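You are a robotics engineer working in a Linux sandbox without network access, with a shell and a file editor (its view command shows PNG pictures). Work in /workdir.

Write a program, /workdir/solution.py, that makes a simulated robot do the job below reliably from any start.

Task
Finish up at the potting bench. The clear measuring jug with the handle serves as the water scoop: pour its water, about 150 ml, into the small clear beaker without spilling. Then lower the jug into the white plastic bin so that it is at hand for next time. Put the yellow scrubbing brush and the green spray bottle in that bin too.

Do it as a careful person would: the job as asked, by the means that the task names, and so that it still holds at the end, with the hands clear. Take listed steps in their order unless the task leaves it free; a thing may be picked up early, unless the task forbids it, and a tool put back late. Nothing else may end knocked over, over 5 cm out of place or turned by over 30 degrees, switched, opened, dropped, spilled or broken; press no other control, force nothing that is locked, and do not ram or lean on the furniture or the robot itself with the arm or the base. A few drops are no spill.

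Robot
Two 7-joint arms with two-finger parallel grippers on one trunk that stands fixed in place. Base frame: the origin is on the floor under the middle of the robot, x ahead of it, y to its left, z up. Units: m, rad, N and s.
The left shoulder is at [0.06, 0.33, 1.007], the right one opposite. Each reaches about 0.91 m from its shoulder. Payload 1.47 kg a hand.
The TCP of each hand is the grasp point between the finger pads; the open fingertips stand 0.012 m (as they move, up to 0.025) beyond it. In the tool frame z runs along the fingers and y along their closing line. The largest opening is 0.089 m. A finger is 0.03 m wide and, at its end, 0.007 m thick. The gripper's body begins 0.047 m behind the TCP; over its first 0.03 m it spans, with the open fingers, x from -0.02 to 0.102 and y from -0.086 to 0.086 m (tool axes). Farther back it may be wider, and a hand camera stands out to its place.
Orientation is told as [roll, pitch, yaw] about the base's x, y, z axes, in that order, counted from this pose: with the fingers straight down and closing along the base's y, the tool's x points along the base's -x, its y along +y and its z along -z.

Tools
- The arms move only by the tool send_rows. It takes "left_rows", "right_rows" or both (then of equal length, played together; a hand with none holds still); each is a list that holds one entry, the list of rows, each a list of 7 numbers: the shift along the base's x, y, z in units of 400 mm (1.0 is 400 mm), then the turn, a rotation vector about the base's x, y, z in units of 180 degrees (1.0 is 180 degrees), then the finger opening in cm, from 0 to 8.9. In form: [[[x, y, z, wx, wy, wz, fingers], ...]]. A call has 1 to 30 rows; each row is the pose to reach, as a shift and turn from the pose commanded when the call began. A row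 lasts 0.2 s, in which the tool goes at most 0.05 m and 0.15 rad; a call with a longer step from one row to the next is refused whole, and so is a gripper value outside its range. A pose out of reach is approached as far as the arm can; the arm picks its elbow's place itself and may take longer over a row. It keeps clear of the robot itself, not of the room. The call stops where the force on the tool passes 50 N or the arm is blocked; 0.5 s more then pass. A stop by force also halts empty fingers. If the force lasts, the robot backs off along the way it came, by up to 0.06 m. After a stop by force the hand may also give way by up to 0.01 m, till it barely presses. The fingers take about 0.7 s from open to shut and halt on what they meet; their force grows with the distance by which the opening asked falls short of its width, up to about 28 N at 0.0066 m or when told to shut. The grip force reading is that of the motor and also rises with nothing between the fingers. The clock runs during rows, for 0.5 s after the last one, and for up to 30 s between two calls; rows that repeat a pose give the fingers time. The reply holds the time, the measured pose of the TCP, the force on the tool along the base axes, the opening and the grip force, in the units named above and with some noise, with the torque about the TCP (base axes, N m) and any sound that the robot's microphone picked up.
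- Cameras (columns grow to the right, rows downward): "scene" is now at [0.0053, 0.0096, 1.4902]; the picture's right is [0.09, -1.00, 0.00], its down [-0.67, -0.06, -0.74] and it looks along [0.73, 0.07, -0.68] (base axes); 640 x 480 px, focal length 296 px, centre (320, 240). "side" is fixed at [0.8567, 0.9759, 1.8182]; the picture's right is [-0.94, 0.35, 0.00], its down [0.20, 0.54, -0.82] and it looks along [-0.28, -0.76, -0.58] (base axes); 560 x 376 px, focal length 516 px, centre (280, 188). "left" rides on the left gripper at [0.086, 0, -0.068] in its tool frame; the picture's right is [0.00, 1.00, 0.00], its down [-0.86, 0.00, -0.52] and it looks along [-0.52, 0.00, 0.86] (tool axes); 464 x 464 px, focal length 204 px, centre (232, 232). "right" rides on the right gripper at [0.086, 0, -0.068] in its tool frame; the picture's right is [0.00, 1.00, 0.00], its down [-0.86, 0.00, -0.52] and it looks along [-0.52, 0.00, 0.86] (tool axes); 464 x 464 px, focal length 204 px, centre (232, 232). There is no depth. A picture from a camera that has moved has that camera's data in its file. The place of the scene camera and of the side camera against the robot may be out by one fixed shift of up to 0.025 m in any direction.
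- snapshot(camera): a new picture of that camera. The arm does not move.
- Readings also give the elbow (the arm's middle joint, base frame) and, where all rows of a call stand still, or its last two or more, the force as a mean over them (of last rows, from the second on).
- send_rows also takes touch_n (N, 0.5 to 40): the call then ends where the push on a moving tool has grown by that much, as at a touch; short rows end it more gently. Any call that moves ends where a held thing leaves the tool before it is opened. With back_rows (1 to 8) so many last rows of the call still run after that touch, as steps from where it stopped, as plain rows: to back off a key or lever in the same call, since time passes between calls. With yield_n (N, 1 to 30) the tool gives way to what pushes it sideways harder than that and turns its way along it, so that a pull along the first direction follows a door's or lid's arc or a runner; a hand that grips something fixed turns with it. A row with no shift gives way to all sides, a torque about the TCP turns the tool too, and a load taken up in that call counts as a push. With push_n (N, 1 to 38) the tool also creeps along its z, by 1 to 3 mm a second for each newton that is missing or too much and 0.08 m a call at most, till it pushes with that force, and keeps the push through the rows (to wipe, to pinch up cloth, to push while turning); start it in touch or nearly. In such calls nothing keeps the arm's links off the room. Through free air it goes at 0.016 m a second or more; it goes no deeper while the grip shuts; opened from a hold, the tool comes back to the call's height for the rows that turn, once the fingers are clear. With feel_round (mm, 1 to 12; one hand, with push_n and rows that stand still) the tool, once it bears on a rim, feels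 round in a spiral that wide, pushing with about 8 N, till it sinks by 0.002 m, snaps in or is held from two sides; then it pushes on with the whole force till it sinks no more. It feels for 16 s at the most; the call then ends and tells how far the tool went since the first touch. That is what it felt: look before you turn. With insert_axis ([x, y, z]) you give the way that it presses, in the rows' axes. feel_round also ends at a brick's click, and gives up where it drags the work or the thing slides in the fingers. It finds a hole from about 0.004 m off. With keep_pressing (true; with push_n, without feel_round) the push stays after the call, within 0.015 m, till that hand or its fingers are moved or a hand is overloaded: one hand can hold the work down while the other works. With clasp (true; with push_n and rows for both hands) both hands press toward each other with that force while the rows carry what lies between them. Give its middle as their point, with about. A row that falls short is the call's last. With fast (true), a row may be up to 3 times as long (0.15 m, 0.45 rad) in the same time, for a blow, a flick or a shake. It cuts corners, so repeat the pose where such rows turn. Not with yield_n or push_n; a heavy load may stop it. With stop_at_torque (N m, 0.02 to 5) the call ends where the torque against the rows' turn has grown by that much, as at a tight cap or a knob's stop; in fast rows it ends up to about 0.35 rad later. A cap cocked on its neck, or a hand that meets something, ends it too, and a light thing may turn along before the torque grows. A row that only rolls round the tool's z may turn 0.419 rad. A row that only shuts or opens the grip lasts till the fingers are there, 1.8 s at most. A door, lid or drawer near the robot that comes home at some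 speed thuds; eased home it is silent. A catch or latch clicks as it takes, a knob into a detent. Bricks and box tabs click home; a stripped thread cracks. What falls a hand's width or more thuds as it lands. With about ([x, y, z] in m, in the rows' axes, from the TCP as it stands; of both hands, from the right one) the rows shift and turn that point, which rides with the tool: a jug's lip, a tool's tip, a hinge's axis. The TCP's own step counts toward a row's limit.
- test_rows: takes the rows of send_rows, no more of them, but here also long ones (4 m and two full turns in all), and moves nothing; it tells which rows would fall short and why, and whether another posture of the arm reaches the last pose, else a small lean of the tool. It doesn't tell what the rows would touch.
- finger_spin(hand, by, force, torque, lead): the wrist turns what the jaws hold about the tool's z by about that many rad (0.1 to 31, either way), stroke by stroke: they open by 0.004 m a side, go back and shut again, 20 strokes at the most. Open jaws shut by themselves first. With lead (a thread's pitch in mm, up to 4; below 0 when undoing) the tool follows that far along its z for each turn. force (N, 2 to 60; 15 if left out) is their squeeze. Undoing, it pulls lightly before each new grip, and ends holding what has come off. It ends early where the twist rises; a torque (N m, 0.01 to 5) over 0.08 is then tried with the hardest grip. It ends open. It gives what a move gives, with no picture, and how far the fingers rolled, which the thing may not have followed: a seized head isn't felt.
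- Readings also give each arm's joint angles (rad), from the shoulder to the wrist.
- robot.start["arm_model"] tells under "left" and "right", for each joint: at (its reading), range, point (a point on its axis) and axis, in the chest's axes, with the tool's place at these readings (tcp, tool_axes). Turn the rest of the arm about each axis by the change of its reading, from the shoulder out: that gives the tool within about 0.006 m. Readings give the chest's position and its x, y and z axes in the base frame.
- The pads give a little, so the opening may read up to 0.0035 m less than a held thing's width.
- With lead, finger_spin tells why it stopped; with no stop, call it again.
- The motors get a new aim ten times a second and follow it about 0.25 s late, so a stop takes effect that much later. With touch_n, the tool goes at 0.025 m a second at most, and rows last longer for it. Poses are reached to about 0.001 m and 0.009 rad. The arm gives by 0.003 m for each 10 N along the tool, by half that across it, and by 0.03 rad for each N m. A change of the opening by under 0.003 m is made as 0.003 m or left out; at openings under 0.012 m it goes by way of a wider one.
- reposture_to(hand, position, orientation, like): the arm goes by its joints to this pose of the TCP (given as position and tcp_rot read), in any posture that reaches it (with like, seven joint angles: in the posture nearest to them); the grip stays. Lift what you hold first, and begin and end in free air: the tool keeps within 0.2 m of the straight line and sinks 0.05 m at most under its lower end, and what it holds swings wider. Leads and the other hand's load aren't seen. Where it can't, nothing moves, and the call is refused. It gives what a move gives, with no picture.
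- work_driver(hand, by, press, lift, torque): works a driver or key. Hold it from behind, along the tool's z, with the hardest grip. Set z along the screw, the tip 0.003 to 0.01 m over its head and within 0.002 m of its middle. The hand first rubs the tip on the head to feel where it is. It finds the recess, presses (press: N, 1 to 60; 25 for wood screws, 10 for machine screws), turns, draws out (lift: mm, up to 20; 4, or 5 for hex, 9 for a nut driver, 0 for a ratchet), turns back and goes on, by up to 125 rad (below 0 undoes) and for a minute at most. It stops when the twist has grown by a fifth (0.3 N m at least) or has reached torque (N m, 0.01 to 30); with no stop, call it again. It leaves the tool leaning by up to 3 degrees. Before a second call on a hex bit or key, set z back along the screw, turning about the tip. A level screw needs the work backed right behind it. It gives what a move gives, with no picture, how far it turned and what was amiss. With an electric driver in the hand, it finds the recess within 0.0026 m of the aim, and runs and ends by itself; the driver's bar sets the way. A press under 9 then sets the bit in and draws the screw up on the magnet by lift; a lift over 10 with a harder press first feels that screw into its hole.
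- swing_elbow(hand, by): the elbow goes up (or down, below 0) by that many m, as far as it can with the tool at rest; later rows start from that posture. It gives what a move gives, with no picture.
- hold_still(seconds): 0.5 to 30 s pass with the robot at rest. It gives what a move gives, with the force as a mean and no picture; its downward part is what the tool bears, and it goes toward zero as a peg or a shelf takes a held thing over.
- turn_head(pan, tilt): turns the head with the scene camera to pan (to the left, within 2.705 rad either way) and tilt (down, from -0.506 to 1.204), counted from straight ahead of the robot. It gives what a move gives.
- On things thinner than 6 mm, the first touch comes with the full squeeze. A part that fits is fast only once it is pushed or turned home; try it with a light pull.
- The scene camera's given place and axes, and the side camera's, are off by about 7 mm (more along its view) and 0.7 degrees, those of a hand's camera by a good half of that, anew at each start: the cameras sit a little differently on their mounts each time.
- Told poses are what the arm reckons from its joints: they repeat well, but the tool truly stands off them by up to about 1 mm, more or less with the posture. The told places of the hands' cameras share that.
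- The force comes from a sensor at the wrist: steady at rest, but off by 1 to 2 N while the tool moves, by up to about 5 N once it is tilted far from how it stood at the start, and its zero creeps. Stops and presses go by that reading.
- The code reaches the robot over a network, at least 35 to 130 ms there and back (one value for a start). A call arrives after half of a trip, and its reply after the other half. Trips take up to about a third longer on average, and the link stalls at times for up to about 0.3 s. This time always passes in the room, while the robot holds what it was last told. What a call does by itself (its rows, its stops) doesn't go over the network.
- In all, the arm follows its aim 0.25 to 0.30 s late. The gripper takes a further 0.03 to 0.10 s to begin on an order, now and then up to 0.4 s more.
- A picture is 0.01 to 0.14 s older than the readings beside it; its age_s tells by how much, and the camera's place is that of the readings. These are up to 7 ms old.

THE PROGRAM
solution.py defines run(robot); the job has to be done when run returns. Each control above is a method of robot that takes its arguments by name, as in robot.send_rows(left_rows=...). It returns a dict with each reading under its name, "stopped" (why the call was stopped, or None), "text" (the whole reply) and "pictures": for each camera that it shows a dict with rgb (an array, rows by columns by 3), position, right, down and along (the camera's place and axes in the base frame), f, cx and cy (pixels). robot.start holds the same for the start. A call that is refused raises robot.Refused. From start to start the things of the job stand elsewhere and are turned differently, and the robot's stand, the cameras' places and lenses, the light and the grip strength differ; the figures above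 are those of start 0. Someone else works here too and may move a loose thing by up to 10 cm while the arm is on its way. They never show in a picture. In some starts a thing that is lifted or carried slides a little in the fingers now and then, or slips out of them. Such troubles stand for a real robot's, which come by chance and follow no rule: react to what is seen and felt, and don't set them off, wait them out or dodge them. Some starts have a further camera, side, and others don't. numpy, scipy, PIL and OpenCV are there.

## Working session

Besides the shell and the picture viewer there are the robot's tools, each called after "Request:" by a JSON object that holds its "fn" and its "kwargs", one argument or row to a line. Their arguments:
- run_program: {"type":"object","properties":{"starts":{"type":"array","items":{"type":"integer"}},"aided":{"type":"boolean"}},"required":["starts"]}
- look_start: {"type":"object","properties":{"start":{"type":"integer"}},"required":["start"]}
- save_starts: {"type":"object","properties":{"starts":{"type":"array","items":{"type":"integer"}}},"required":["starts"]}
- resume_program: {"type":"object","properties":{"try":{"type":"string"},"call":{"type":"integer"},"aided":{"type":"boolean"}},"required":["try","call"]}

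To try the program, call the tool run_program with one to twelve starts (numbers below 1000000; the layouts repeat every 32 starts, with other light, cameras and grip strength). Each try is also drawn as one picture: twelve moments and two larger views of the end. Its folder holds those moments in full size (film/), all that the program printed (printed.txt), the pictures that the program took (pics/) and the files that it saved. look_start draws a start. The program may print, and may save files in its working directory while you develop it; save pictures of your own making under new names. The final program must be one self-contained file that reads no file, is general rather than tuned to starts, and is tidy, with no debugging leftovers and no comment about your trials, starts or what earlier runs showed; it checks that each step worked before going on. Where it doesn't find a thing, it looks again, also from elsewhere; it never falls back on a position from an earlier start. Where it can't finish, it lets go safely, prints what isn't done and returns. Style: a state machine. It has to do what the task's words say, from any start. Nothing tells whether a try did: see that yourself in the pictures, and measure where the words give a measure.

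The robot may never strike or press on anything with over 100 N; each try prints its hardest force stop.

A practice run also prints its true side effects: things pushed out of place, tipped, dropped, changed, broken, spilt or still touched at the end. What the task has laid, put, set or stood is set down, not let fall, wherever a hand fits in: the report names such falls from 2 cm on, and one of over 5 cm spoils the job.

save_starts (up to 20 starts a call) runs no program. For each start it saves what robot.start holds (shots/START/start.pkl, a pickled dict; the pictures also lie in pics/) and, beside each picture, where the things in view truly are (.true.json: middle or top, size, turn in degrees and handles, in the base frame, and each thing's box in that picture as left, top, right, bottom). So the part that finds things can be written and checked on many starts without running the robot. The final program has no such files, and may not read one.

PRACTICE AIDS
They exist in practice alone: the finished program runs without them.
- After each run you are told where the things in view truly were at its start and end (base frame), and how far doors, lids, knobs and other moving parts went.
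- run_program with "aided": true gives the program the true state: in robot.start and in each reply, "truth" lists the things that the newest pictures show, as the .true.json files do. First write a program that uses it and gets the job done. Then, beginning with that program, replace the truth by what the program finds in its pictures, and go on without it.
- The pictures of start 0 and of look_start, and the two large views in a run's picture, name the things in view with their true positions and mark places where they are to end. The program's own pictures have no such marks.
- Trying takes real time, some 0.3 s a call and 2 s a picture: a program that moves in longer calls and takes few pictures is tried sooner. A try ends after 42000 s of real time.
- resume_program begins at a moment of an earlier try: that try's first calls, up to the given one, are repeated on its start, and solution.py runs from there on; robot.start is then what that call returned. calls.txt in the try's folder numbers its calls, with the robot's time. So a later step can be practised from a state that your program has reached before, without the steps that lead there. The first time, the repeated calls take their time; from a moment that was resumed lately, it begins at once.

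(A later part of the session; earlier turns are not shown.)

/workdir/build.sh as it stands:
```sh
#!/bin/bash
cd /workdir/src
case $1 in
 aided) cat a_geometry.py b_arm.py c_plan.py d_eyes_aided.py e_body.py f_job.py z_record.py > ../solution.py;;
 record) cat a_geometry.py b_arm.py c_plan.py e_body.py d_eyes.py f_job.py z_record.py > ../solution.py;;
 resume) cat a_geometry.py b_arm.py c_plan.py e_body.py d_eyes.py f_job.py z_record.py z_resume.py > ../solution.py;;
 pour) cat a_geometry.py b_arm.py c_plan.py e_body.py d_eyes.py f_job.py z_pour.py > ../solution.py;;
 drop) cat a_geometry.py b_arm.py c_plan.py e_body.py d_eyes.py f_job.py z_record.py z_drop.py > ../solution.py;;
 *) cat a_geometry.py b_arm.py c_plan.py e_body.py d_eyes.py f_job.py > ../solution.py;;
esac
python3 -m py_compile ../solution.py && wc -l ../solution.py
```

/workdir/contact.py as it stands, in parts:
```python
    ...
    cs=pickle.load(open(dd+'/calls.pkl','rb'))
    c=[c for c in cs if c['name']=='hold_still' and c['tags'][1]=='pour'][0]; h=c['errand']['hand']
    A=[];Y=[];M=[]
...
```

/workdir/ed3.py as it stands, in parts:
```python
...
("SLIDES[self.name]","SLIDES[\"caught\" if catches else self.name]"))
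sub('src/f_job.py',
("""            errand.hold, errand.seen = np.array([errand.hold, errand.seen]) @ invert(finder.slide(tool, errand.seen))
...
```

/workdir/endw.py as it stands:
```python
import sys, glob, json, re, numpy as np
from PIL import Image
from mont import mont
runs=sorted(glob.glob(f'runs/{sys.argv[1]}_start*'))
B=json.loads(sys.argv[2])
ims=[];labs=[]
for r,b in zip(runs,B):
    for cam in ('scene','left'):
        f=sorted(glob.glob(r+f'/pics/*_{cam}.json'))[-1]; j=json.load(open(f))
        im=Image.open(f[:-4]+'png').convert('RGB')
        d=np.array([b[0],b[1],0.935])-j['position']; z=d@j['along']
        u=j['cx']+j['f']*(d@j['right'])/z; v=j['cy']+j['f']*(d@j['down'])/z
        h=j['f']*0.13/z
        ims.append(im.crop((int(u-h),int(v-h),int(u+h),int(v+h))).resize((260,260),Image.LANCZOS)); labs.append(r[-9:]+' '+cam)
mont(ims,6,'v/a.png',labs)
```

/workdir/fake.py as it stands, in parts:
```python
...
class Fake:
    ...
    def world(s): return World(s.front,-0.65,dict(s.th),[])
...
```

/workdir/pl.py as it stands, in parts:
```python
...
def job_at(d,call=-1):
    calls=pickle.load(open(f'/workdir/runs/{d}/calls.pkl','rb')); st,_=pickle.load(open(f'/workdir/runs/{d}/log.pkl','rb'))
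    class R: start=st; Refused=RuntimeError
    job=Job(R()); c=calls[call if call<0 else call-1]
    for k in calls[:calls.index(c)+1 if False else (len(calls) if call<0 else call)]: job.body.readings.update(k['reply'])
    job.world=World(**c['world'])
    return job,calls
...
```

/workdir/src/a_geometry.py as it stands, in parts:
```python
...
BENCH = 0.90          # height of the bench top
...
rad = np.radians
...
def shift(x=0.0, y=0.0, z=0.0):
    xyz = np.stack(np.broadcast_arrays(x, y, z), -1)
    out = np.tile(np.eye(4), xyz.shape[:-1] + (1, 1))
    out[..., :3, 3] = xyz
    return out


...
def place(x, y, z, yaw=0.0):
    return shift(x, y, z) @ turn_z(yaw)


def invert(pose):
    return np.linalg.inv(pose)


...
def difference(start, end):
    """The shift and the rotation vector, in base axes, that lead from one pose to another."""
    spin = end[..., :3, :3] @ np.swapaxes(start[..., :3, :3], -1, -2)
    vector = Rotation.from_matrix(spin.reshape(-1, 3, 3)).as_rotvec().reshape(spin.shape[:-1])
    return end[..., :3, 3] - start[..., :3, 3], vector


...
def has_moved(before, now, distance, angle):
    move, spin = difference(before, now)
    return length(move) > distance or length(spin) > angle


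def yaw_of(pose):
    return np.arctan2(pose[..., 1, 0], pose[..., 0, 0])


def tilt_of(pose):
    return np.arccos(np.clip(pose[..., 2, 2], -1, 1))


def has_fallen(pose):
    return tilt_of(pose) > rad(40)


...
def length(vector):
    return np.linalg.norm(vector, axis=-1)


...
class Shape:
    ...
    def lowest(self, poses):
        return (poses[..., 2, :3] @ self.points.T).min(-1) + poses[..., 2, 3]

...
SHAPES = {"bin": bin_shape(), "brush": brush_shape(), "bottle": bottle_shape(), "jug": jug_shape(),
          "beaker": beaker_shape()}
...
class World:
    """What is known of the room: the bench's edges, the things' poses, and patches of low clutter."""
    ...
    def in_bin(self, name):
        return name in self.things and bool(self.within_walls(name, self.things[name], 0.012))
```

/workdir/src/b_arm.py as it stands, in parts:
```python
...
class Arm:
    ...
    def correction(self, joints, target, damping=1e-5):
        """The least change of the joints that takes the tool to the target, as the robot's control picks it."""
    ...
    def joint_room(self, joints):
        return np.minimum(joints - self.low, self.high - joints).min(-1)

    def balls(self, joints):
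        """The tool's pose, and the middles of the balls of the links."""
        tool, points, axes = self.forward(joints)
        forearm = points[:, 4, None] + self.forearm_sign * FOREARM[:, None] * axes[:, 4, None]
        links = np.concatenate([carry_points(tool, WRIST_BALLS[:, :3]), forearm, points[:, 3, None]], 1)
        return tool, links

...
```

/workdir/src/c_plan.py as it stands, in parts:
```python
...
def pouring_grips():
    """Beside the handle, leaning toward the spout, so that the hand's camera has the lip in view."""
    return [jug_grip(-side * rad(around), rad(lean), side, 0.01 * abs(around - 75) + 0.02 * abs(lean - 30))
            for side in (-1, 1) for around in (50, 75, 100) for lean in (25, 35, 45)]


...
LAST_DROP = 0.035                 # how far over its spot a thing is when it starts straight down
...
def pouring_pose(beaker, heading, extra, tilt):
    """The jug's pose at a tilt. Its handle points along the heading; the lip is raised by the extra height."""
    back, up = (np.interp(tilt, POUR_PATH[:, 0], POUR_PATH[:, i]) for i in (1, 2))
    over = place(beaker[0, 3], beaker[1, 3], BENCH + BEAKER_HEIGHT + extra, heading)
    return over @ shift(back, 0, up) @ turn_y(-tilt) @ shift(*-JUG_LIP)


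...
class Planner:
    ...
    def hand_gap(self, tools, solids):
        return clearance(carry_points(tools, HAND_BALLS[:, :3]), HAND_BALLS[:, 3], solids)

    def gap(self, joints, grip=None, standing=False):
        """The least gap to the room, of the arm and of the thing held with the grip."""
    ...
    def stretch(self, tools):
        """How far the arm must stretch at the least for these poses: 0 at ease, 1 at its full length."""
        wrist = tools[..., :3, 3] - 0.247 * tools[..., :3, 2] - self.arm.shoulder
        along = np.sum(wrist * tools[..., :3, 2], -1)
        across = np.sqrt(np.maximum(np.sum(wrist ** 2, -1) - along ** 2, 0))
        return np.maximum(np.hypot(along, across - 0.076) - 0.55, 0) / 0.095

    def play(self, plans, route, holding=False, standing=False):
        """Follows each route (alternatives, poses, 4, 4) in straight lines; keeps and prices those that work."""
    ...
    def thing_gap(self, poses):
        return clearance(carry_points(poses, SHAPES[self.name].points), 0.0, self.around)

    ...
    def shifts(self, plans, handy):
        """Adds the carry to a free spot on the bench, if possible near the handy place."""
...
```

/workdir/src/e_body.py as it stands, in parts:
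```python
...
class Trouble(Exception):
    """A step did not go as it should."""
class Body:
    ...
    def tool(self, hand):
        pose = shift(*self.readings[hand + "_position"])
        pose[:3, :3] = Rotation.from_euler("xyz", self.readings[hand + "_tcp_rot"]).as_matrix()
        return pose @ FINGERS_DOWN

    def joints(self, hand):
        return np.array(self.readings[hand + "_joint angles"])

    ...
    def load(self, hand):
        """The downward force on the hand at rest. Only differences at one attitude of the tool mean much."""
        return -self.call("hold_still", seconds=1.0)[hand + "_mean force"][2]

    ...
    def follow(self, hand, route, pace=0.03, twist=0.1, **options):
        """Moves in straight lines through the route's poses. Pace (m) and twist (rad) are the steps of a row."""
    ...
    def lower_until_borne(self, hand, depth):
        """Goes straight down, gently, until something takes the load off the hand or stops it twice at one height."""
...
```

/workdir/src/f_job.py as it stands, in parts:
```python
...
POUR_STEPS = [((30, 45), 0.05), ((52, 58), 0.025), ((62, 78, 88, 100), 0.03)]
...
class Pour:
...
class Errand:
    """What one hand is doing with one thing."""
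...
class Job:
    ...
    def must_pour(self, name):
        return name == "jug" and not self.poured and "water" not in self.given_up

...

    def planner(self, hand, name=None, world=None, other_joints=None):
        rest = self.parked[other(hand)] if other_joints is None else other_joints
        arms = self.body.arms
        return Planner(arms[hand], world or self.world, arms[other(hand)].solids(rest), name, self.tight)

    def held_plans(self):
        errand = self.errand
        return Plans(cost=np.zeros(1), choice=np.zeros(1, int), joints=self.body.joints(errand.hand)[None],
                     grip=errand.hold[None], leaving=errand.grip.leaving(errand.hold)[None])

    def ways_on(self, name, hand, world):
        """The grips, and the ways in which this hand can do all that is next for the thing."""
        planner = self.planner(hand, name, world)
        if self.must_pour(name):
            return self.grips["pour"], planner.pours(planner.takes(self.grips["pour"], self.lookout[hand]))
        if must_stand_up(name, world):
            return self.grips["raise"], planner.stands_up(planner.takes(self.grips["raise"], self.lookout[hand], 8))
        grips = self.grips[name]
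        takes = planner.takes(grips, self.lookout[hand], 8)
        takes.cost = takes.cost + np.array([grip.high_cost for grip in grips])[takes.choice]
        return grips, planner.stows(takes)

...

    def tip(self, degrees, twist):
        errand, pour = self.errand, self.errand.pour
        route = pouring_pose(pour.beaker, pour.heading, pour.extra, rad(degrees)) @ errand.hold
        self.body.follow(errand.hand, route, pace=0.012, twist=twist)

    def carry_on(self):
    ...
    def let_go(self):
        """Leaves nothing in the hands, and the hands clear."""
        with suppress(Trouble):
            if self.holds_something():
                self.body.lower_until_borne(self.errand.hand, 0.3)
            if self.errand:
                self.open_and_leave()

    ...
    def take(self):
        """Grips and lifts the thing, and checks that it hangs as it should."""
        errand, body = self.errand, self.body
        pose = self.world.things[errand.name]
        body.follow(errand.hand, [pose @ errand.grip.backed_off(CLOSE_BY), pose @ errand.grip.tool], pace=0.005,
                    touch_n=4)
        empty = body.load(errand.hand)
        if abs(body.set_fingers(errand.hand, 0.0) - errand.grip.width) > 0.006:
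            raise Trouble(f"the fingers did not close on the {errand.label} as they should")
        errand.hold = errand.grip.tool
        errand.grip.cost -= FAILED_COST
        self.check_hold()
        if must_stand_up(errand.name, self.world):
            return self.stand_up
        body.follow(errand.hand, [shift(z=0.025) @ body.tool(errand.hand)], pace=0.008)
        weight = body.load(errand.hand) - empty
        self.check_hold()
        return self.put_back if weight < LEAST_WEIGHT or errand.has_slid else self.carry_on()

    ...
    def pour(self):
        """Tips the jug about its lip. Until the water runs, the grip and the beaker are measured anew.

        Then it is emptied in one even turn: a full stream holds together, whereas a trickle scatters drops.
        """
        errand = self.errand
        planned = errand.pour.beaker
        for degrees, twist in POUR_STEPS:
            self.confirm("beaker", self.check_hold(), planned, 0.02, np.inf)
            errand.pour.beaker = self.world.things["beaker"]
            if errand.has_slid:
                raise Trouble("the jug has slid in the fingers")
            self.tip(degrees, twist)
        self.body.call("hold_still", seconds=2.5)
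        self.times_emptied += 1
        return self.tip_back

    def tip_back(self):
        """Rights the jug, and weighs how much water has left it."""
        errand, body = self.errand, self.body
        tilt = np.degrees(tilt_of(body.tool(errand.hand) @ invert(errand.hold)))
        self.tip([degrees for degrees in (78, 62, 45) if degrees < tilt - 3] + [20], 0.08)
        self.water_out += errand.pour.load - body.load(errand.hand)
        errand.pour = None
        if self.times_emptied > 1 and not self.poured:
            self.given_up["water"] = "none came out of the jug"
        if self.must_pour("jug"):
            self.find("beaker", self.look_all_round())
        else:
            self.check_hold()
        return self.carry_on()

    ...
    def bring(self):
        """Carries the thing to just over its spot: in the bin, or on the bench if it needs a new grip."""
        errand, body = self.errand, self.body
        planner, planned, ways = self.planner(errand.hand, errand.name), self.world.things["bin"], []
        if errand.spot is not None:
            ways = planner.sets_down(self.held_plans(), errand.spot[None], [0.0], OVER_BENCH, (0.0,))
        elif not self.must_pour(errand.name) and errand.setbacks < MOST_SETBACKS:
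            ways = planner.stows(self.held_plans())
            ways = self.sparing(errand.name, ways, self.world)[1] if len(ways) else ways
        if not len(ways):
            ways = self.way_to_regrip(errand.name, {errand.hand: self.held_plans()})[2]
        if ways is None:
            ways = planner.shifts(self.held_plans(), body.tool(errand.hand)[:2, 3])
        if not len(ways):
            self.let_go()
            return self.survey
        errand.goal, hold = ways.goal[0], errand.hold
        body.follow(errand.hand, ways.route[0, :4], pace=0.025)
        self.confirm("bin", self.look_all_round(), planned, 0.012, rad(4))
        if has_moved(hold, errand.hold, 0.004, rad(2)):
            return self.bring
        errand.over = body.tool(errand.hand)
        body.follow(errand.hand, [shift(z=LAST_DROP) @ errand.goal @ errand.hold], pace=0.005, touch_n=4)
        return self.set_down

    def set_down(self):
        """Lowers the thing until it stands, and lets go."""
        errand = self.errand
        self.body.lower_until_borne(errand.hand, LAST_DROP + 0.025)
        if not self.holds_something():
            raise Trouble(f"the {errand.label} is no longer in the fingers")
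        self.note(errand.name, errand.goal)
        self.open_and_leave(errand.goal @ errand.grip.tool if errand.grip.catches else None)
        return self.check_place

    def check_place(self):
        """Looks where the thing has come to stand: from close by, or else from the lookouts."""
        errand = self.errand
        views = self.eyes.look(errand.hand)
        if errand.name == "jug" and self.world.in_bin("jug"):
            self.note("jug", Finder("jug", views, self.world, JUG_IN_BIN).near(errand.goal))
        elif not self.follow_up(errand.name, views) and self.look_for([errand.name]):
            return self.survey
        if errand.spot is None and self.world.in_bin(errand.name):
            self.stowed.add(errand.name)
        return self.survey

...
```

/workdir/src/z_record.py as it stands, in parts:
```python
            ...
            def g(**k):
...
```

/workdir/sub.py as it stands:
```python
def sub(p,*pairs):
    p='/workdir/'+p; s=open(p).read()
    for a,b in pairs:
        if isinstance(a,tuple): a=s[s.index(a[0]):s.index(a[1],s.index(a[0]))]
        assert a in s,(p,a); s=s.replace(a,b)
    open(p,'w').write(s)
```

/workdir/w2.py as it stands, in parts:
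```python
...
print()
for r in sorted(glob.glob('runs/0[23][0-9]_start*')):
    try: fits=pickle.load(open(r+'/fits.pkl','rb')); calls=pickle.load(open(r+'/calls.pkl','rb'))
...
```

```bash
cd /workdir && export OMP_NUM_THREADS=1 && cat > w4.py <<'EOF'
from pl import *
import collections
G=pouring_grips(); LAB=[(s,a,l) for s in (-1,1) for a in (50,75,100) for l in (25,35,45)]
rows=collections.defaultdict(list)
for r in sorted(glob.glob('runs/0[23][0-9]_start*')):
    d=r[5:]
    if d[:3] in('020','021','026','027','028','029'): continue
    try: calls=pickle.load(open(r+'/calls.pkl','rb'))
    except Exception as e: continue
    if not calls or 'errand' not in calls[0]: continue
    # errands of the jug that poured
    seg=None
    for i,c in enumerate(calls):
        e=c['errand']
        if e and e['name']=='jug' and e['hold'] is not None:
            k=[j for j,g in enumerate(G) if np.allclose(g.tool,e['grip'])]
            if not k: continue
            if seg is None: seg=dict(k=k[0],poured=False,w=[],hand=e['hand'])
            seg['hold']=e['hold']; seg['poured']|='hold_still'==c['name'] and 'pour' in c['tags']
            w=c['reply'].get(e['hand']+'_width')
            if w is not None and w<0.02: seg['w'].append(w)
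        elif seg:
            if seg['poured']:
                m,s=difference(G[seg['k']].tool,seg['hold'])
                rows[LAB[seg['k']][1:]].append((d[4:].replace('start',''),round(np.degrees(length(s))),round(1000*length(m)),round(1000*min(seg['w']),1)))
            seg=None
for k in sorted(rows): print(k,len(rows[k]),rows[k])
EOF
timeout 550 python3 w4.py
```

```text
(50, 35) 2 [('3217', 2, 1, 8.1), ('3225', 4, 1, 7.6)]
(50, 45) 4 [('26', 0, 0, 9.6), ('3210', 18, 8, 7.2), ('3226', 5, 6, 9.5), ('3242', 17, 1, 7.2)]
(75, 25) 8 [('13', 1, 1, 6.7), ('31', 4, 2, 6.4), ('13', 1, 2, 7.3), ('15', 0, 0, 7.1), ('77', 2, 1, 7.2), ('3213', 1, 1, 7.3), ('3215', 1, 1, 7.3), ('3219', 2, 1, 7.1)]
(75, 35) 4 [('5', 8, 4, 6.7), ('3212', 0, 0, 7.6), ('3214', 6, 6, 6.8), ('3220', 10, 3, 7.2)]
(75, 45) 10 [('16', 0, 0, 9.5), ('27', 5, 1, 7.6), ('40', 0, 0, 8.0), ('16', 1, 2, 7.5), ('48', 8, 5, 7.3), ('3209', 5, 3, 7.7), ('3222', 2, 1, 9.2), ('3224', 2, 0, 9.5), ('3227', 1, 2, 9.2), ('3248', 2, 2, 9.1)]
(100, 25) 2 [('3223', 4, 2, 6.8), ('3231', 20, 12, 4.8)]
(100, 35) 14 [('1', 3, 4, 7.3), ('21', 0, 0, 7.5), ('29', 0, 0, 7.5), ('38', 0, 0, 7.4), ('30', 0, 0, 7.5), ('6', 0, 0, 7.6), ('62', 0, 0, 7.5), ('68', 0, 0, 7.2), ('70', 5, 8, 7.2), ('79', 11, 9, 6.7), ('3201', 0, 0, 7.7), ('3221', 4, 8, 7.6), ('3230', 5, 1, 6.8), ('3232', 0, 0, 7.6)]
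(100, 45) 5 [('35', 6, 4, 7.6), ('3218', 0, 0, 9.2), ('3228', 3, 3, 8.0), ('3229', 7, 2, 7.6), ('3233', 0, 0, 8.4)]
```

```bash
cd /workdir && export OMP_NUM_THREADS=1 && cat > ed5.py <<'EOF'
from sub import sub
sub('src/f_job.py',
# the pour checks its way
("""    def tip(self, degrees, twist):
        errand, pour = self.errand, self.errand.pour
        route = pouring_pose(pour.beaker, pour.heading, pour.extra, rad(degrees)) @ errand.hold
        self.body.follow(errand.hand, route, pace=0.012, twist=twist)
""","""    def tipped(self, degrees):
        \"\"\"The tool's poses at these tilts of the jug over the beaker.\"\"\"
        pour = self.errand.pour
        return pouring_pose(pour.beaker, pour.heading, pour.extra, rad(degrees)) @ self.errand.hold

    def standing_below(self):
        \"\"\"The held thing's pose on the bench right below the hand.\"\"\"
        pose = self.world.things[self.errand.name]
        if not has_fallen(pose):
            pose = place(*pose[:3, 3], yaw_of(pose))
        return shift(z=BENCH - SHAPES[self.errand.name].lowest(pose)) @ pose
"""),
("""        pose = self.world.things[errand.name]
        if not has_fallen(pose):
            pose = place(*pose[:3, 3], yaw_of(pose))
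        errand.goal = errand.spot = shift(z=BENCH - SHAPES[errand.name].lowest(pose)) @ pose
""","""        errand.goal = errand.spot = self.standing_below()
"""),
("""        planned = errand.pour.beaker
        for degrees, twist in POUR_STEPS:
""","""        planned, hold = errand.pour.beaker, errand.hold
        for degrees, twist in POUR_STEPS:
"""),
("""            self.tip(degrees, twist)
""","""            route = self.tipped(degrees)
            if has_moved(hold, errand.hold, 0.004, rad(3)) and not self.is_clear(route):
                raise Trouble("the jug has turned in the fingers")
            self.body.follow(errand.hand, route, pace=0.012, twist=twist)
"""),
("""        self.tip([degrees for degrees in (78, 62, 45) if degrees < tilt - 3] + [20], 0.08)
""","""        route = self.tipped([degrees for degrees in (78, 62, 45) if degrees < tilt - 3] + [20])
        body.follow(errand.hand, route, pace=0.012, twist=0.08)
"""),
("""    def ways_on(self, name, hand, world):
""","""    def is_clear(self, route):
        \"\"\"Whether the hand can take what it holds along the route, if only with narrow gaps.\"\"\"
        planner = self.planner(self.errand.hand, self.errand.name, tight=True)
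        return len(planner.play(self.held_plans(), route[None], holding=True)) > 0

    def ways_on(self, name, hand, world):
"""),
("""    def planner(self, hand, name=None, world=None, other_joints=None):
""","""    def planner(self, hand, name=None, world=None, other_joints=None, tight=False):
"""),
("name, self.tight)\n","name, tight or self.tight)\n"),
# the last resort of bring
("""            ways = planner.shifts(self.held_plans(), body.tool(errand.hand)[:2, 3])
        if not len(ways):
            self.let_go()
            return self.survey
""","""            ways = planner.shifts(self.held_plans(), body.tool(errand.hand)[:2, 3])
        if not len(ways) and not self.tight:
            self.tight = True
            return self.bring
        if not len(ways):
            errand.goal = self.standing_below()
            return self.set_down
"""),
("""        self.body.lower_until_borne(errand.hand, LAST_DROP + 0.025)
""","""        above = (self.body.tool(errand.hand) - errand.goal @ errand.hold)[2, 3]
        self.body.lower_until_borne(errand.hand, max(above, LAST_DROP) + 0.025)
"""),
("""        if errand.spot is None and self.world.in_bin(errand.name):
""","""        if errand.spot is None and self.world.in_bin(errand.name) and not self.must_pour(errand.name):
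"""))
EOF
python3 ed5.py && ./build.sh && cat > w5.py <<'EOF'
from pl import *
G=pouring_grips()
n=0
for r in sorted(glob.glob('runs/0[23][0-9]_start*')):
    d=r[5:]
    if d[:3] not in('022','023','025','030','031'): continue
    try: job,calls=job_at(d,1)
    except Exception as e:
        try:
            calls=pickle.load(open(r+'/calls.pkl','rb')); job,calls=job_at(d,12)
        except Exception as e: print(d,'skip',e); continue
    job.body.readings=dict(job.body.robot.start); out=[]; hold0=None; step=0
    for i,c in enumerate(calls):
        e=c['errand']
        if 'bring_to_beaker' in c['tags']: hold0=e['hold']; step=0
        if c['name']=='send_rows' and 'pour' in c['tags'] and 'snapshot'==calls[i-1]['name']:
            job.world=World(**c['world']); grip=[g for g in G if np.allclose(g.tool,e['grip'])][0]
            job.errand=Errand('jug',e['hand'],grip,None,hold=e['hold'],pour=Pour(**e['pour']))
            if d[:3]>='030': steps=POUR_STEPS[step][0]
            else:
                now=np.degrees(tilt_of(job.body.tool(e['hand'])@invert(e['hold'])))
                steps=[x for x in (30,45,52,58,62,78,88,100) if x>now+2][:2] or [100]
            step+=1
            ok=job.is_clear(job.tipped(steps)); ch=has_moved(hold0,e['hold'],0.004,rad(3))
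            out.append(('ok' if ok else 'NO')+('*' if ch else ''))
        job.body.readings.update(c['reply'])
    print(d,*out)
EOF
timeout 550 python3 w5.py
```

```text
2055 ../solution.pyTraceback (most recent call last):
  File "/workdir/w5.py", line 18, in <module>
    job.errand=Errand('jug',e['hand'],grip,None,hold=e['hold'],pour=Pour(**e['pour']))
                                                                           ~^^^^^^^^
KeyError: 'pour'
```

```bash
cd /workdir && export OMP_NUM_THREADS=1 && sed -i "s/if d\[:3\] not in('022','023','025','030','031'): continue/if d[:3] not in('025','030','031'): continue/" w5.py && sed -i "s/if c\['name'\]=='send_rows' and 'pour' in c\['tags'\] and/if e and e.get('pour') and c['name']=='send_rows' and 'pour' in c['tags'] and/" w5.py && timeout 550 python3 w5.py
```

```text
025_start3201 ok ok ok
025_start3209 ok ok ok
025_start3210 ok ok* ok*
030_start3212 ok ok ok
030_start3213 ok ok ok
030_start3214 ok ok ok
030_start3215 ok ok ok*
030_start3217 NO ok ok
030_start3218 ok ok ok
030_start3219 ok ok ok
030_start3220 ok ok ok
030_start3221 ok ok ok
030_start3222 ok ok ok
030_start3223 ok ok* ok*
031_start3224 ok ok ok
031_start3225 ok ok ok
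031_start3226 ok* ok* ok*
031_start3227 ok ok ok
031_start3228 ok ok ok
031_start3229 ok ok NO*
031_start3230 ok ok ok
031_start3231 ok* ok* ok*
031_start3232 ok ok ok
031_start3233 ok ok ok
031_start3242 ok ok ok*
031_start3248 ok ok ok
```

```bash
cd /workdir && export OMP_NUM_THREADS=1 && cat > w6.py <<'EOF'
from pl import *
G=pouring_grips()
for d,which in (('030_start3217',0),('031_start3229',2)):
    job,calls=job_at(d,12)
    job.body.readings=dict(job.body.robot.start); step=0
    for i,c in enumerate(calls):
        e=c['errand']
        if e and e.get('pour') and c['name']=='send_rows' and 'pour' in c['tags'] and 'snapshot'==calls[i-1]['name']:
            if step==which:
                job.world=World(**c['world']); grip=[g for g in G if np.allclose(g.tool,e['grip'])][0]
                job.errand=Errand('jug',e['hand'],grip,None,hold=e['hold'],pour=Pour(**e['pour']))
                p=job.planner(e['hand'],'jug',tight=True); q=job.body.joints(e['hand'])[None].copy()
                now=np.degrees(tilt_of(job.body.tool(e['hand'])@invert(e['hold'])))
                print(d,'now',now,q, 'stretch',p.stretch(job.tipped(POUR_STEPS[step][0])))
                for a in np.linspace(max(now,20),POUR_STEPS[step][0][-1],10):
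                    T=job.tipped([a])
                    for _ in range(5): ch,err=p.arm.correction(q,T); q=q+ch
                    tool,links=p.arm.balls(q)
                    print(round(a),q[0],'err',err,'room',p.arm.joint_room(q),'gap',p.gap(q,e['hold'][None]),'hand',p.hand_gap(tool,p.room),'thing',p.thing_gap(tool@invert(e['hold'])))
                print('real end',c['reply'][e['hand']+'_joint angles'])
            step+=1
        job.body.readings.update(c['reply'])
EOF
timeout 550 python3 w6.py
```

```text
030_start3217 now 19.477899800562533 [[-0.942  0.016  1.454  1.77   0.201  1.058 -0.986]] stretch [0. 0.]
20 [-0.961 -0.035  1.448  1.772  0.254  1.067 -1.023] err [0.] room [1.178] gap [0.044] hand [0.06] thing [0.044]
23 [-0.963 -0.048  1.469  1.768  0.21   1.065 -0.994] err [0.] room [1.182] gap [0.043] hand [0.06] thing [0.043]
26 [-0.974 -0.061  1.5    1.764  0.164  1.065 -0.964] err [0.] room [1.186] gap [0.042] hand [0.06] thing [0.042]
28 [-0.996 -0.079  1.538  1.758  0.125  1.067 -0.939] err [0.] room [1.192] gap [0.042] hand [0.06] thing [0.042]
31 [-1.016 -0.11   1.567  1.752  0.102  1.072 -0.924] err [0.] room [1.198] gap [0.041] hand [0.06] thing [0.041]
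34 [-1.028 -0.146  1.586  1.744  0.086  1.078 -0.913] err [0.] room [1.194] gap [0.041] hand [0.06] thing [0.041]
37 [-1.037 -0.184  1.601  1.737  0.072  1.085 -0.903] err [0.] room [1.187] gap [0.041] hand [0.06] thing [0.041]
39 [-1.043 -0.221  1.614  1.729  0.057  1.092 -0.894] err [0.] room [1.179] gap [0.041] hand [0.06] thing [0.041]
42 [-1.048 -0.258  1.626  1.72   0.043  1.1   -0.884] err [0.] room [1.17] gap [0.041] hand [0.06] thing [0.041]
45 [-1.053 -0.296  1.638  1.71   0.028  1.108 -0.874] err [0.] room [1.16] gap [0.038] hand [0.06] thing [0.038]
real end [-0.44, 0.147, 1.297, 1.693, -0.503, 1.206, -0.525]
031_start3229 now 53.89415985155789 [[ 0.017 -0.077  0.913  1.815 -0.234  1.456 -0.565]] stretch [0.    0.261 0.585 0.913]
54 [ 0.011 -0.069  0.907  1.797 -0.223  1.482 -0.565] err [0.] room [1.153] gap [0.03] hand [0.06] thing [0.03]
59 [ 0.046  0.078  0.984  1.701 -0.373  1.604 -0.454] err [0.] room [1.146] gap [0.023] hand [0.06] thing [0.023]
64 [ 0.133  0.225  1.016  1.596 -0.511  1.748 -0.364] err [0.] room [1.002] gap [0.018] hand [0.057] thing [0.018]
69 [ 0.248  0.345  1.003  1.489 -0.617  1.893 -0.314] err [0.] room [0.857] gap [0.016] hand [0.057] thing [0.016]
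74 [ 0.368  0.448  0.97   1.38  -0.704  2.027 -0.292] err [0.] room [0.723] gap [0.014] hand [0.056] thing [0.014]
80 [ 0.488  0.542  0.927  1.265 -0.782  2.154 -0.293] err [0.] room [0.596] gap [0.012] hand [0.057] thing [0.012]
85 [ 0.609  0.634  0.878  1.136 -0.863  2.277 -0.318] err [0.] room [0.473] gap [0.012] hand [0.058] thing [0.012]
90 [ 0.729  0.726  0.824  0.998 -0.95   2.389 -0.371] err [0.] room [0.361] gap [0.012] hand [0.06] thing [0.012]
95 [ 0.849  0.822  0.759  0.845 -1.054  2.49  -0.458] err [0.] room [0.26] gap [0.012] hand [0.06] thing [0.012]
100 [ 0.977  0.934  0.674  0.662 -1.183  2.577 -0.599] err [0.] room [0.112] gap [0.012] hand [0.06] thing [0.012]
real end [0.99, 0.922, 0.621, 0.674, -1.141, 2.564, -0.599]
```

```bash
cd /workdir && export OMP_NUM_THREADS=1 && awk 'length>120' solution.py | head; python3 -m pyflakes solution.py 2>&1 | head; (timeout 560 python3 fake.py 1 1 2 4 > v/f1.txt 2>&1 &  timeout 560 python3 fake.py 2 5 6 7 > v/f2.txt 2>&1; wait); tail -n 25 v/f1.txt v/f2.txt | cut -c1-200
```

```text
python3.13: No module named pyflakes
==> v/f1.txt <==
1 OK [1, 1, 1] [] ['slide brush 0.020', 'collarl[0.77 0.19]'] 1.1/8(2s) 3.6/6(1s) 1.8/2(0s) calls 87 rows 450 pics 43 18s
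2 OK [1, 1, 1] [] ['slide brush 0.020', 'collarl[0.73 0.17]', 'slide bottle 0.020'] 2.4/8(2s) 1.1/5(1s) 3.5/4(0s) calls 88 rows 432 pics 43 17s
4 OK [3, 1, 1] [] ['SLIP jug lying', 'slide jug 0.020', 'slide jug 0.005', 'collarl[0.8  0.37]'] 2.3/12(1s) 1.4/10(2s) 3.8/7(1s) 2.2/2(0s) calls 129 rows 583 pics 60 28s bring: the left hand was stopp

==> v/f2.txt <==
5 OK [3, 1, 1] [] ['SLIP jug', 'slide jug 0.008', 'slide jug 0.020', 'slide jug 0.005', 'collarr[ 0.84 -0.03]'] 1.4/9(6s) 1.7/8(13s) 2.2/2(0s) calls 136 rows 690 pics 67 81s bring_to_beaker: the right
6 FAIL [2, 1, 1] ['lying jug'] ['slide jug 0.020', 'slide jug 0.020', 'slide jug 0.005', 'SLIP jug lying', 'move bin', 'collarl[0.71 0.15]'] 1.3/10(4s) 1.0/5(2s) 0.9/5(2s) 0.9/1(0s) calls 112 rows 528
7 OK [2, 1, 1] [] ['move brush', 'slide jug 0.020', 'SPILL 0.035', 'collarl[0.91 0.28]'] 1.0/8(3s) 2.6/7(1s) 1.8/2(0s) calls 110 rows 538 pics 52 33s
```

Request:
{"fn": "run_program", "kwargs": {
  "starts": [3316,3317,3318,3319,3320,3321,3322,3323,3324,3325,3326,3327]
}}

```text
start 3316: the program ran to its end; ended at 246 s after 132 calls; force stops 0; side effects: none; picture: runs/032_start3316/film.png
truly, at the start (base frame, m): measuring jug middle [0.517, 0.294, 0.972], turned 114.0 degrees; lab beaker middle [0.343, 0.016, 0.947], turned -87.0 degrees; linen basket middle [0.628, -0.074, 0.95], turned -169.0 degrees; bench brush middle [0.489, -0.418, 0.942], turned 82.0 degrees; plant mister middle [0.807, 0.329, 1.012], turned 36.0 degrees
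truly, at the end (base frame, m): measuring jug middle [0.571, -0.039, 0.976], turned 105.0 degrees; lab beaker middle [0.343, 0.016, 0.947], turned -87.0 degrees; linen basket middle [0.628, -0.074, 0.95], turned -169.0 degrees; bench brush middle [0.702, -0.122, 0.946], turned 71.0 degrees; plant mister middle [0.648, 0.045, 1.016], turned 11.0 degrees; plant mister trigger middle [0.618, 0.039, 1.084], turned to -0.0 degrees (shut 0.0, open 20.0)
truly, parts that move: plant mister trigger turns from 0 (shut) to 20 (open) degrees: -0 at the start, -0 to -0 on the way, -0 at the end
Done: the water is in the beaker; the jug, the brush and the spray bottle are in the bin.

start 3317: the program ran to its end; ended at 275 s after 146 calls; force stops 0; side effects: none; picture: runs/032_start3317/film.png
truly, at the start (base frame, m): measuring jug middle [0.497, 0.352, 0.972], turned -126.0 degrees; lab beaker middle [0.652, 0.149, 0.947], turned -118.0 degrees; linen basket middle [0.767, -0.106, 0.95], turned 96.0 degrees; bench brush middle [0.521, -0.321, 0.942], turned 87.0 degrees; plant mister middle [0.853, 0.341, 1.012], turned -176.0 degrees
truly, at the end (base frame, m): measuring jug middle [0.681, -0.076, 0.976], turned 125.0 degrees; lab beaker middle [0.652, 0.149, 0.947], turned -118.0 degrees; linen basket middle [0.767, -0.106, 0.95], turned 96.0 degrees; bench brush middle [0.825, -0.184, 0.946], turned -174.0 degrees; plant mister middle [0.842, -0.007, 1.016], turned -175.0 degrees
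truly, parts that move: plant mister trigger turns from 0 (shut) to 20 (open) degrees: -0 at the start, -0 to -0 on the way, -0 at the end
Trouble in approach: the brush has been moved.
Done: the water is in the beaker; the jug, the brush and the spray bottle are in the bin.

start 3318: the program ran to its end; ended at 250 s after 134 calls; force stops 0; side effects: none; picture: runs/032_start3318/film.png
truly, at the start (base frame, m): measuring jug middle [0.37, 0.181, 0.972], turned 63.0 degrees; lab beaker middle [0.389, -0.099, 0.947], turned -116.0 degrees; linen basket middle [0.693, -0.27, 0.95], turned -172.0 degrees; bench brush middle [0.368, -0.495, 0.942], turned -162.0 degrees; plant mister middle [0.673, 0.133, 1.012], turned 161.0 degrees; plant mister trigger middle [0.702, 0.123, 1.08], turned to -0.0 degrees (shut 0.0, open 20.0)
truly, at the end (base frame, m): measuring jug middle [0.634, -0.174, 0.976], turned 157.0 degrees; lab beaker middle [0.389, -0.099, 0.947], turned -116.0 degrees; linen basket middle [0.693, -0.27, 0.95], turned -172.0 degrees; bench brush middle [0.673, -0.34, 0.946], turned -143.0 degrees; plant mister middle [0.79, -0.377, 1.016], turned 129.0 degrees
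truly, parts that move: plant mister trigger turns from 0 (shut) to 20 (open) degrees: -0 at the start, -0 to -0 on the way, -0 at the end
Done: the water is in the beaker; the jug, the brush and the spray bottle are in the bin.

start 3319: the program ran to its end; ended at 245 s after 129 calls; force stops 0; side effects: none; picture: runs/032_start3319/film.png
truly, at the start (base frame, m): measuring jug middle [0.532, 0.267, 0.972], turned -41.0 degrees; lab beaker middle [0.347, -0.108, 0.947], turned 0.0 degrees; linen basket middle [0.654, -0.033, 0.95], turned -90.0 degrees; bench brush middle [0.446, -0.323, 0.942], turned 52.0 degrees; plant mister middle [0.761, 0.246, 1.012], turned -110.0 degrees
truly, at the end (base frame, m): measuring jug middle [0.585, -0.062, 0.976], turned -117.0 degrees; lab beaker middle [0.347, -0.108, 0.947], turned 0.0 degrees; linen basket middle [0.654, -0.033, 0.95], turned -90.0 degrees; bench brush middle [0.745, -0.085, 0.946], turned 59.0 degrees; plant mister middle [0.707, 0.049, 1.016], turned -153.0 degrees
truly, parts that move: plant mister trigger turns from 0 (shut) to 20 (open) degrees: -0 at the start, -0 to -0 on the way, -0 at the end
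Done: the water is in the beaker; the jug, the brush and the spray bottle are in the bin.

start 3320: the program ran to its end; ended at 255 s after 127 calls; force stops 0; side effects: none; picture: runs/032_start3320/film.png
truly, at the start (base frame, m): measuring jug middle [0.429, 0.242, 0.972], turned -126.0 degrees; lab beaker middle [0.332, -0.119, 0.947], turned 109.0 degrees; linen basket middle [0.678, -0.14, 0.95], turned 6.0 degrees; bench brush middle [0.398, -0.313, 0.942], turned 81.0 degrees; plant mister middle [0.7, 0.227, 1.012], turned -152.0 degrees; plant mister trigger middle [0.727, 0.241, 1.08], turned to -0.0 degrees (shut 0.0, open 20.0)
truly, at the end (base frame, m): measuring jug middle [0.651, -0.125, 0.976], turned 157.0 degrees; lab beaker middle [0.332, -0.119, 0.947], turned 109.0 degrees; linen basket middle [0.678, -0.14, 0.95], turned 6.0 degrees; bench brush middle [0.66, -0.254, 0.946], turned -144.0 degrees; plant mister middle [0.594, -0.024, 1.016], turned -174.0 degrees
truly, parts that move: plant mister trigger turns from 0 (shut) to 20 (open) degrees: -0 at the start, -0 to -0 on the way, -0 at the end
Done: the water is in the beaker; the jug, the brush and the spray bottle are in the bin.

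start 3321: the program ran to its end; ended at 309 s after 169 calls; force stops 0; side effects: none; picture: runs/032_start3321/film.png
truly, at the start (base frame, m): measuring jug middle [0.489, 0.347, 0.972], turned 135.0 degrees; lab beaker middle [0.389, -0.089, 0.947], turned -115.0 degrees; linen basket middle [0.696, -0.057, 0.95], turned 0.0 degrees; bench brush middle [0.554, -0.363, 0.942], turned 120.0 degrees; plant mister middle [0.795, 0.357, 1.012], turned -41.0 degrees
truly, at the end (base frame, m): measuring jug middle [0.678, -0.004, 0.976], turned 111.0 degrees; lab beaker middle [0.389, -0.089, 0.947], turned -115.0 degrees; linen basket middle [0.696, -0.057, 0.95], turned 0.0 degrees; bench brush middle [0.682, -0.152, 0.946], turned -150.0 degrees; plant mister middle [0.597, -0.085, 1.016], turned -64.0 degrees; plant mister trigger middle [0.584, -0.057, 1.084], turned to -0.0 degrees (shut 0.0, open 20.0)
truly, parts that move: plant mister trigger turns from 0 (shut) to 20 (open) degrees: -0 at the start, -0 to -0 on the way, -0 at the end
Done: the water is in the beaker; the jug, the brush and the spray bottle are in the bin.

start 3322: the program ran to its end; ended at 244 s after 131 calls; force stops 0; side effects: none; picture: runs/032_start3322/film.png
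truly, at the start (base frame, m): measuring jug middle [0.46, 0.349, 0.972], turned -46.0 degrees; lab beaker middle [0.484, -0.021, 0.947], turned -167.0 degrees; linen basket middle [0.78, -0.216, 0.95], turned 176.0 degrees; bench brush middle [0.485, -0.197, 0.942], turned 131.0 degrees; plant mister middle [0.653, 0.11, 1.012], turned -53.0 degrees; plant mister trigger middle [0.634, 0.134, 1.08], turned to -0.0 degrees (shut 0.0, open 20.0)
truly, at the end (base frame, m): measuring jug middle [0.74, -0.126, 0.976], turned 148.0 degrees; lab beaker middle [0.484, -0.021, 0.947], turned -167.0 degrees; linen basket middle [0.78, -0.216, 0.95], turned 176.0 degrees; bench brush middle [0.793, -0.297, 0.946], turned 176.0 degrees; plant mister middle [0.686, -0.22, 1.016], turned -95.0 degrees; plant mister trigger middle [0.688, -0.19, 1.084], turned to -0.0 degrees (shut 0.0, open 20.0)
truly, parts that move: plant mister trigger turns from 0 (shut) to 20 (open) degrees: -0 at the start, -0 to -0 on the way, -0 at the end
Done: the water is in the beaker; the jug, the brush and the spray bottle are in the bin.

start 3323: the program ran to its end; ended at 238 s after 130 calls; force stops 0; side effects: none; picture: runs/032_start3323/film.png
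truly, at the start (base frame, m): measuring jug middle [0.425, 0.182, 0.972], turned 58.0 degrees; lab beaker middle [0.414, -0.034, 0.947], turned 151.0 degrees; linen basket middle [0.748, -0.229, 0.95], turned -14.0 degrees; bench brush middle [0.453, -0.215, 0.942], turned -12.0 degrees; plant mister middle [0.588, 0.271, 1.012], turned -115.0 degrees; plant mister trigger middle [0.6, 0.299, 1.08], turned to -0.0 degrees (shut 0.0, open 20.0)
truly, at the end (base frame, m): measuring jug middle [0.746, -0.143, 0.976], turned 131.0 degrees; lab beaker middle [0.414, -0.034, 0.947], turned 151.0 degrees; linen basket middle [0.748, -0.229, 0.95], turned -14.0 degrees; bench brush middle [0.702, -0.298, 0.946], turned 16.0 degrees; plant mister middle [0.804, -0.353, 1.016], turned -166.0 degrees
truly, parts that move: plant mister trigger turns from 0 (shut) to 20 (open) degrees: -0 at the start, -0 to -0 on the way, -0 at the end
Done: the water is in the beaker; the jug, the brush and the spray bottle are in the bin.

start 3324: the program ran to its end; ended at 252 s after 136 calls; force stops 0; side effects: none; picture: runs/032_start3324/film.png
truly, at the start (base frame, m): measuring jug middle [0.503, 0.246, 0.972], turned -105.0 degrees; lab beaker middle [0.601, -0.062, 0.947], turned -156.0 degrees; linen basket middle [0.826, -0.182, 0.95], turned -2.0 degrees; bench brush middle [0.491, -0.211, 0.942], turned 39.0 degrees; plant mister middle [0.731, 0.296, 1.012], turned -154.0 degrees
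truly, at the end (base frame, m): measuring jug middle [0.804, -0.13, 0.976], turned 143.0 degrees; lab beaker middle [0.601, -0.062, 0.947], turned -156.0 degrees; linen basket middle [0.826, -0.182, 0.95], turned -2.0 degrees; bench brush middle [0.841, -0.272, 0.946], turned 28.0 degrees; plant mister middle [0.731, -0.231, 1.016], turned 118.0 degrees
truly, parts that move: plant mister trigger turns from 0 (shut) to 20 (open) degrees: -0 at the start, -0 to -0 on the way, -0 at the end
Done: the water is in the beaker; the jug, the brush and the spray bottle are in the bin.

start 3325: the program ran to its end; ended at 245 s after 128 calls; force stops 0; side effects: none; picture: runs/032_start3325/film.png
truly, at the start (base frame, m): measuring jug middle [0.433, 0.258, 0.972], turned 33.0 degrees; lab beaker middle [0.428, -0.062, 0.947], turned -151.0 degrees; linen basket middle [0.698, -0.1, 0.95], turned -90.0 degrees; bench brush middle [0.564, -0.344, 0.942], turned -29.0 degrees; plant mister middle [0.754, 0.364, 1.012], turned 175.0 degrees
truly, at the end (base frame, m): measuring jug middle [0.652, -0.088, 0.976], turned 88.0 degrees; lab beaker middle [0.428, -0.062, 0.947], turned -151.0 degrees; linen basket middle [0.698, -0.1, 0.95], turned -90.0 degrees; bench brush middle [0.793, -0.146, 0.946], turned 60.0 degrees; plant mister middle [0.768, -0.021, 1.016], turned 149.0 degrees
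truly, parts that move: plant mister trigger turns from 0 (shut) to 20 (open) degrees: -0 at the start, -0 to -0 on the way, -0 at the end
Done: the water is in the beaker; the jug, the brush and the spray bottle are in the bin.

start 3326: the program ran to its end; ended at 429 s after 182 calls; force stops 0; side effects: none; picture: runs/032_start3326/film.png
truly, at the start (base frame, m): measuring jug middle [0.558, 0.236, 0.972], turned 40.0 degrees; lab beaker middle [0.386, 0.025, 0.947], turned 124.0 degrees; linen basket middle [0.729, -0.104, 0.95], turned -76.0 degrees; bench brush middle [0.551, -0.407, 0.942], turned -108.0 degrees; plant mister middle [0.891, 0.312, 1.012], turned 20.0 degrees
truly, at the end (base frame, m): measuring jug middle [0.632, -0.082, 0.976], turned 137.0 degrees; lab beaker middle [0.386, 0.025, 0.947], turned 124.0 degrees; linen basket middle [0.729, -0.104, 0.95], turned -76.0 degrees; bench brush middle [0.814, -0.132, 0.946], turned 44.0 degrees; plant mister middle [0.746, -0.019, 1.016], turned 47.0 degrees
truly, parts that move: plant mister trigger turns from 0 (shut) to 20 (open) degrees: -0 at the start, -0 to -0 on the way, -0 at the end
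Trouble in approach: the brush has been moved.
Done: the water is in the beaker; the jug, the brush and the spray bottle are in the bin.

start 3327: the program ran to its end; ended at 275 s after 130 calls; force stops 0; side effects: none; picture: runs/032_start3327/film.png
truly, at the start (base frame, m): measuring jug middle [0.425, 0.175, 0.972], turned -25.0 degrees; lab beaker middle [0.45, -0.043, 0.947], turned 46.0 degrees; linen basket middle [0.698, -0.1, 0.95], turned -90.0 degrees; bench brush middle [0.415, -0.204, 0.942], turned -170.0 degrees; plant mister middle [0.855, 0.155, 1.012], turned -68.0 degrees
truly, at the end (base frame, m): measuring jug middle [0.649, -0.056, 0.976], turned -178.0 degrees; lab beaker middle [0.45, -0.043, 0.947], turned 46.0 degrees; linen basket middle [0.698, -0.1, 0.95], turned -90.0 degrees; bench brush middle [0.743, -0.149, 0.946], turned 60.0 degrees; plant mister middle [0.588, -0.155, 1.016], turned -96.0 degrees; plant mister trigger middle [0.591, -0.125, 1.084], turned to -0.0 degrees (shut 0.0, open 20.0)
truly, parts that move: plant mister trigger turns from 0 (shut) to 20 (open) degrees: -0 at the start, -0 to -0 on the way, -0 at the end
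Done: the water is in the beaker; the jug, the brush and the spray bottle are in the bin.
```

```bash
cd /workdir && export OMP_NUM_THREADS=1 && cat src/a_geometry.py src/b_arm.py src/c_plan.py src/e_body.py src/d_eyes.py src/f_job.py | cmp - solution.py && echo "plain build" && python3 endw.py 032 "[[0.343,0.016],[0.652,0.149],[0.389,-0.099],[0.347,-0.108],[0.332,-0.119],[0.389,-0.089],[0.484,-0.021],[0.414,-0.034],[0.601,-0.062],[0.428,-0.062],[0.386,0.025],[0.45,-0.043]]" && ls runs/032_start3326 && head -60 runs/032_start3326/calls.txt | cut -c1-220
```

```text
plain build
calls.txt
film
film.png
pics
printed.txt
solution.py
1 1.3 s turn_head
2 4.3 s reposture_to
3 7.2 s reposture_to
4 9.3 s send_rows
5 11.4 s send_rows
6 11.5 s snapshot
7 11.6 s snapshot
8 11.8 s snapshot
9 25.2 s reposture_to
10 26.4 s send_rows
11 27.6 s hold_still
12 30.1 s reposture_to
13 30.3 s snapshot
14 32.3 s send_rows
15 32.5 s snapshot
16 36.1 s send_rows
17 37.8 s hold_still
18 39.0 s send_rows
19 40.2 s hold_still
20 40.3 s snapshot
21 42.2 s send_rows
22 43.9 s hold_still
23 44.0 s snapshot
24 50.4 s send_rows
25 52.0 s hold_still
26 52.2 s snapshot
27 55.5 s send_rows
28 55.6 s snapshot
29 58.9 s send_rows
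30 59.0 s snapshot
31 65.5 s send_rows
32 68.6 s hold_still
33 73.2 s send_rows
34 74.8 s hold_still
35 74.9 s snapshot
36 78.5 s send_rows
37 78.6 s snapshot
38 113.8 s send_rows
39 113.9 s snapshot
40 114.4 s snapshot
41 114.5 s snapshot
42 119.9 s send_rows
43 121.5 s hold_still
44 126.5 s send_rows
45 127.4 s send_rows
46 129.0 s hold_still
47 130.5 s send_rows
48 131.7 s hold_still
49 134.2 s send_rows
50 134.3 s snapshot
51 137.4 s reposture_to
52 139.5 s send_rows
53 141.5 s send_rows
54 141.7 s snapshot
55 141.8 s snapshot
56 142.0 s snapshot
57 171.2 s reposture_to
58 172.5 s send_rows
59 173.6 s hold_still
60 176.0 s reposture_to
```

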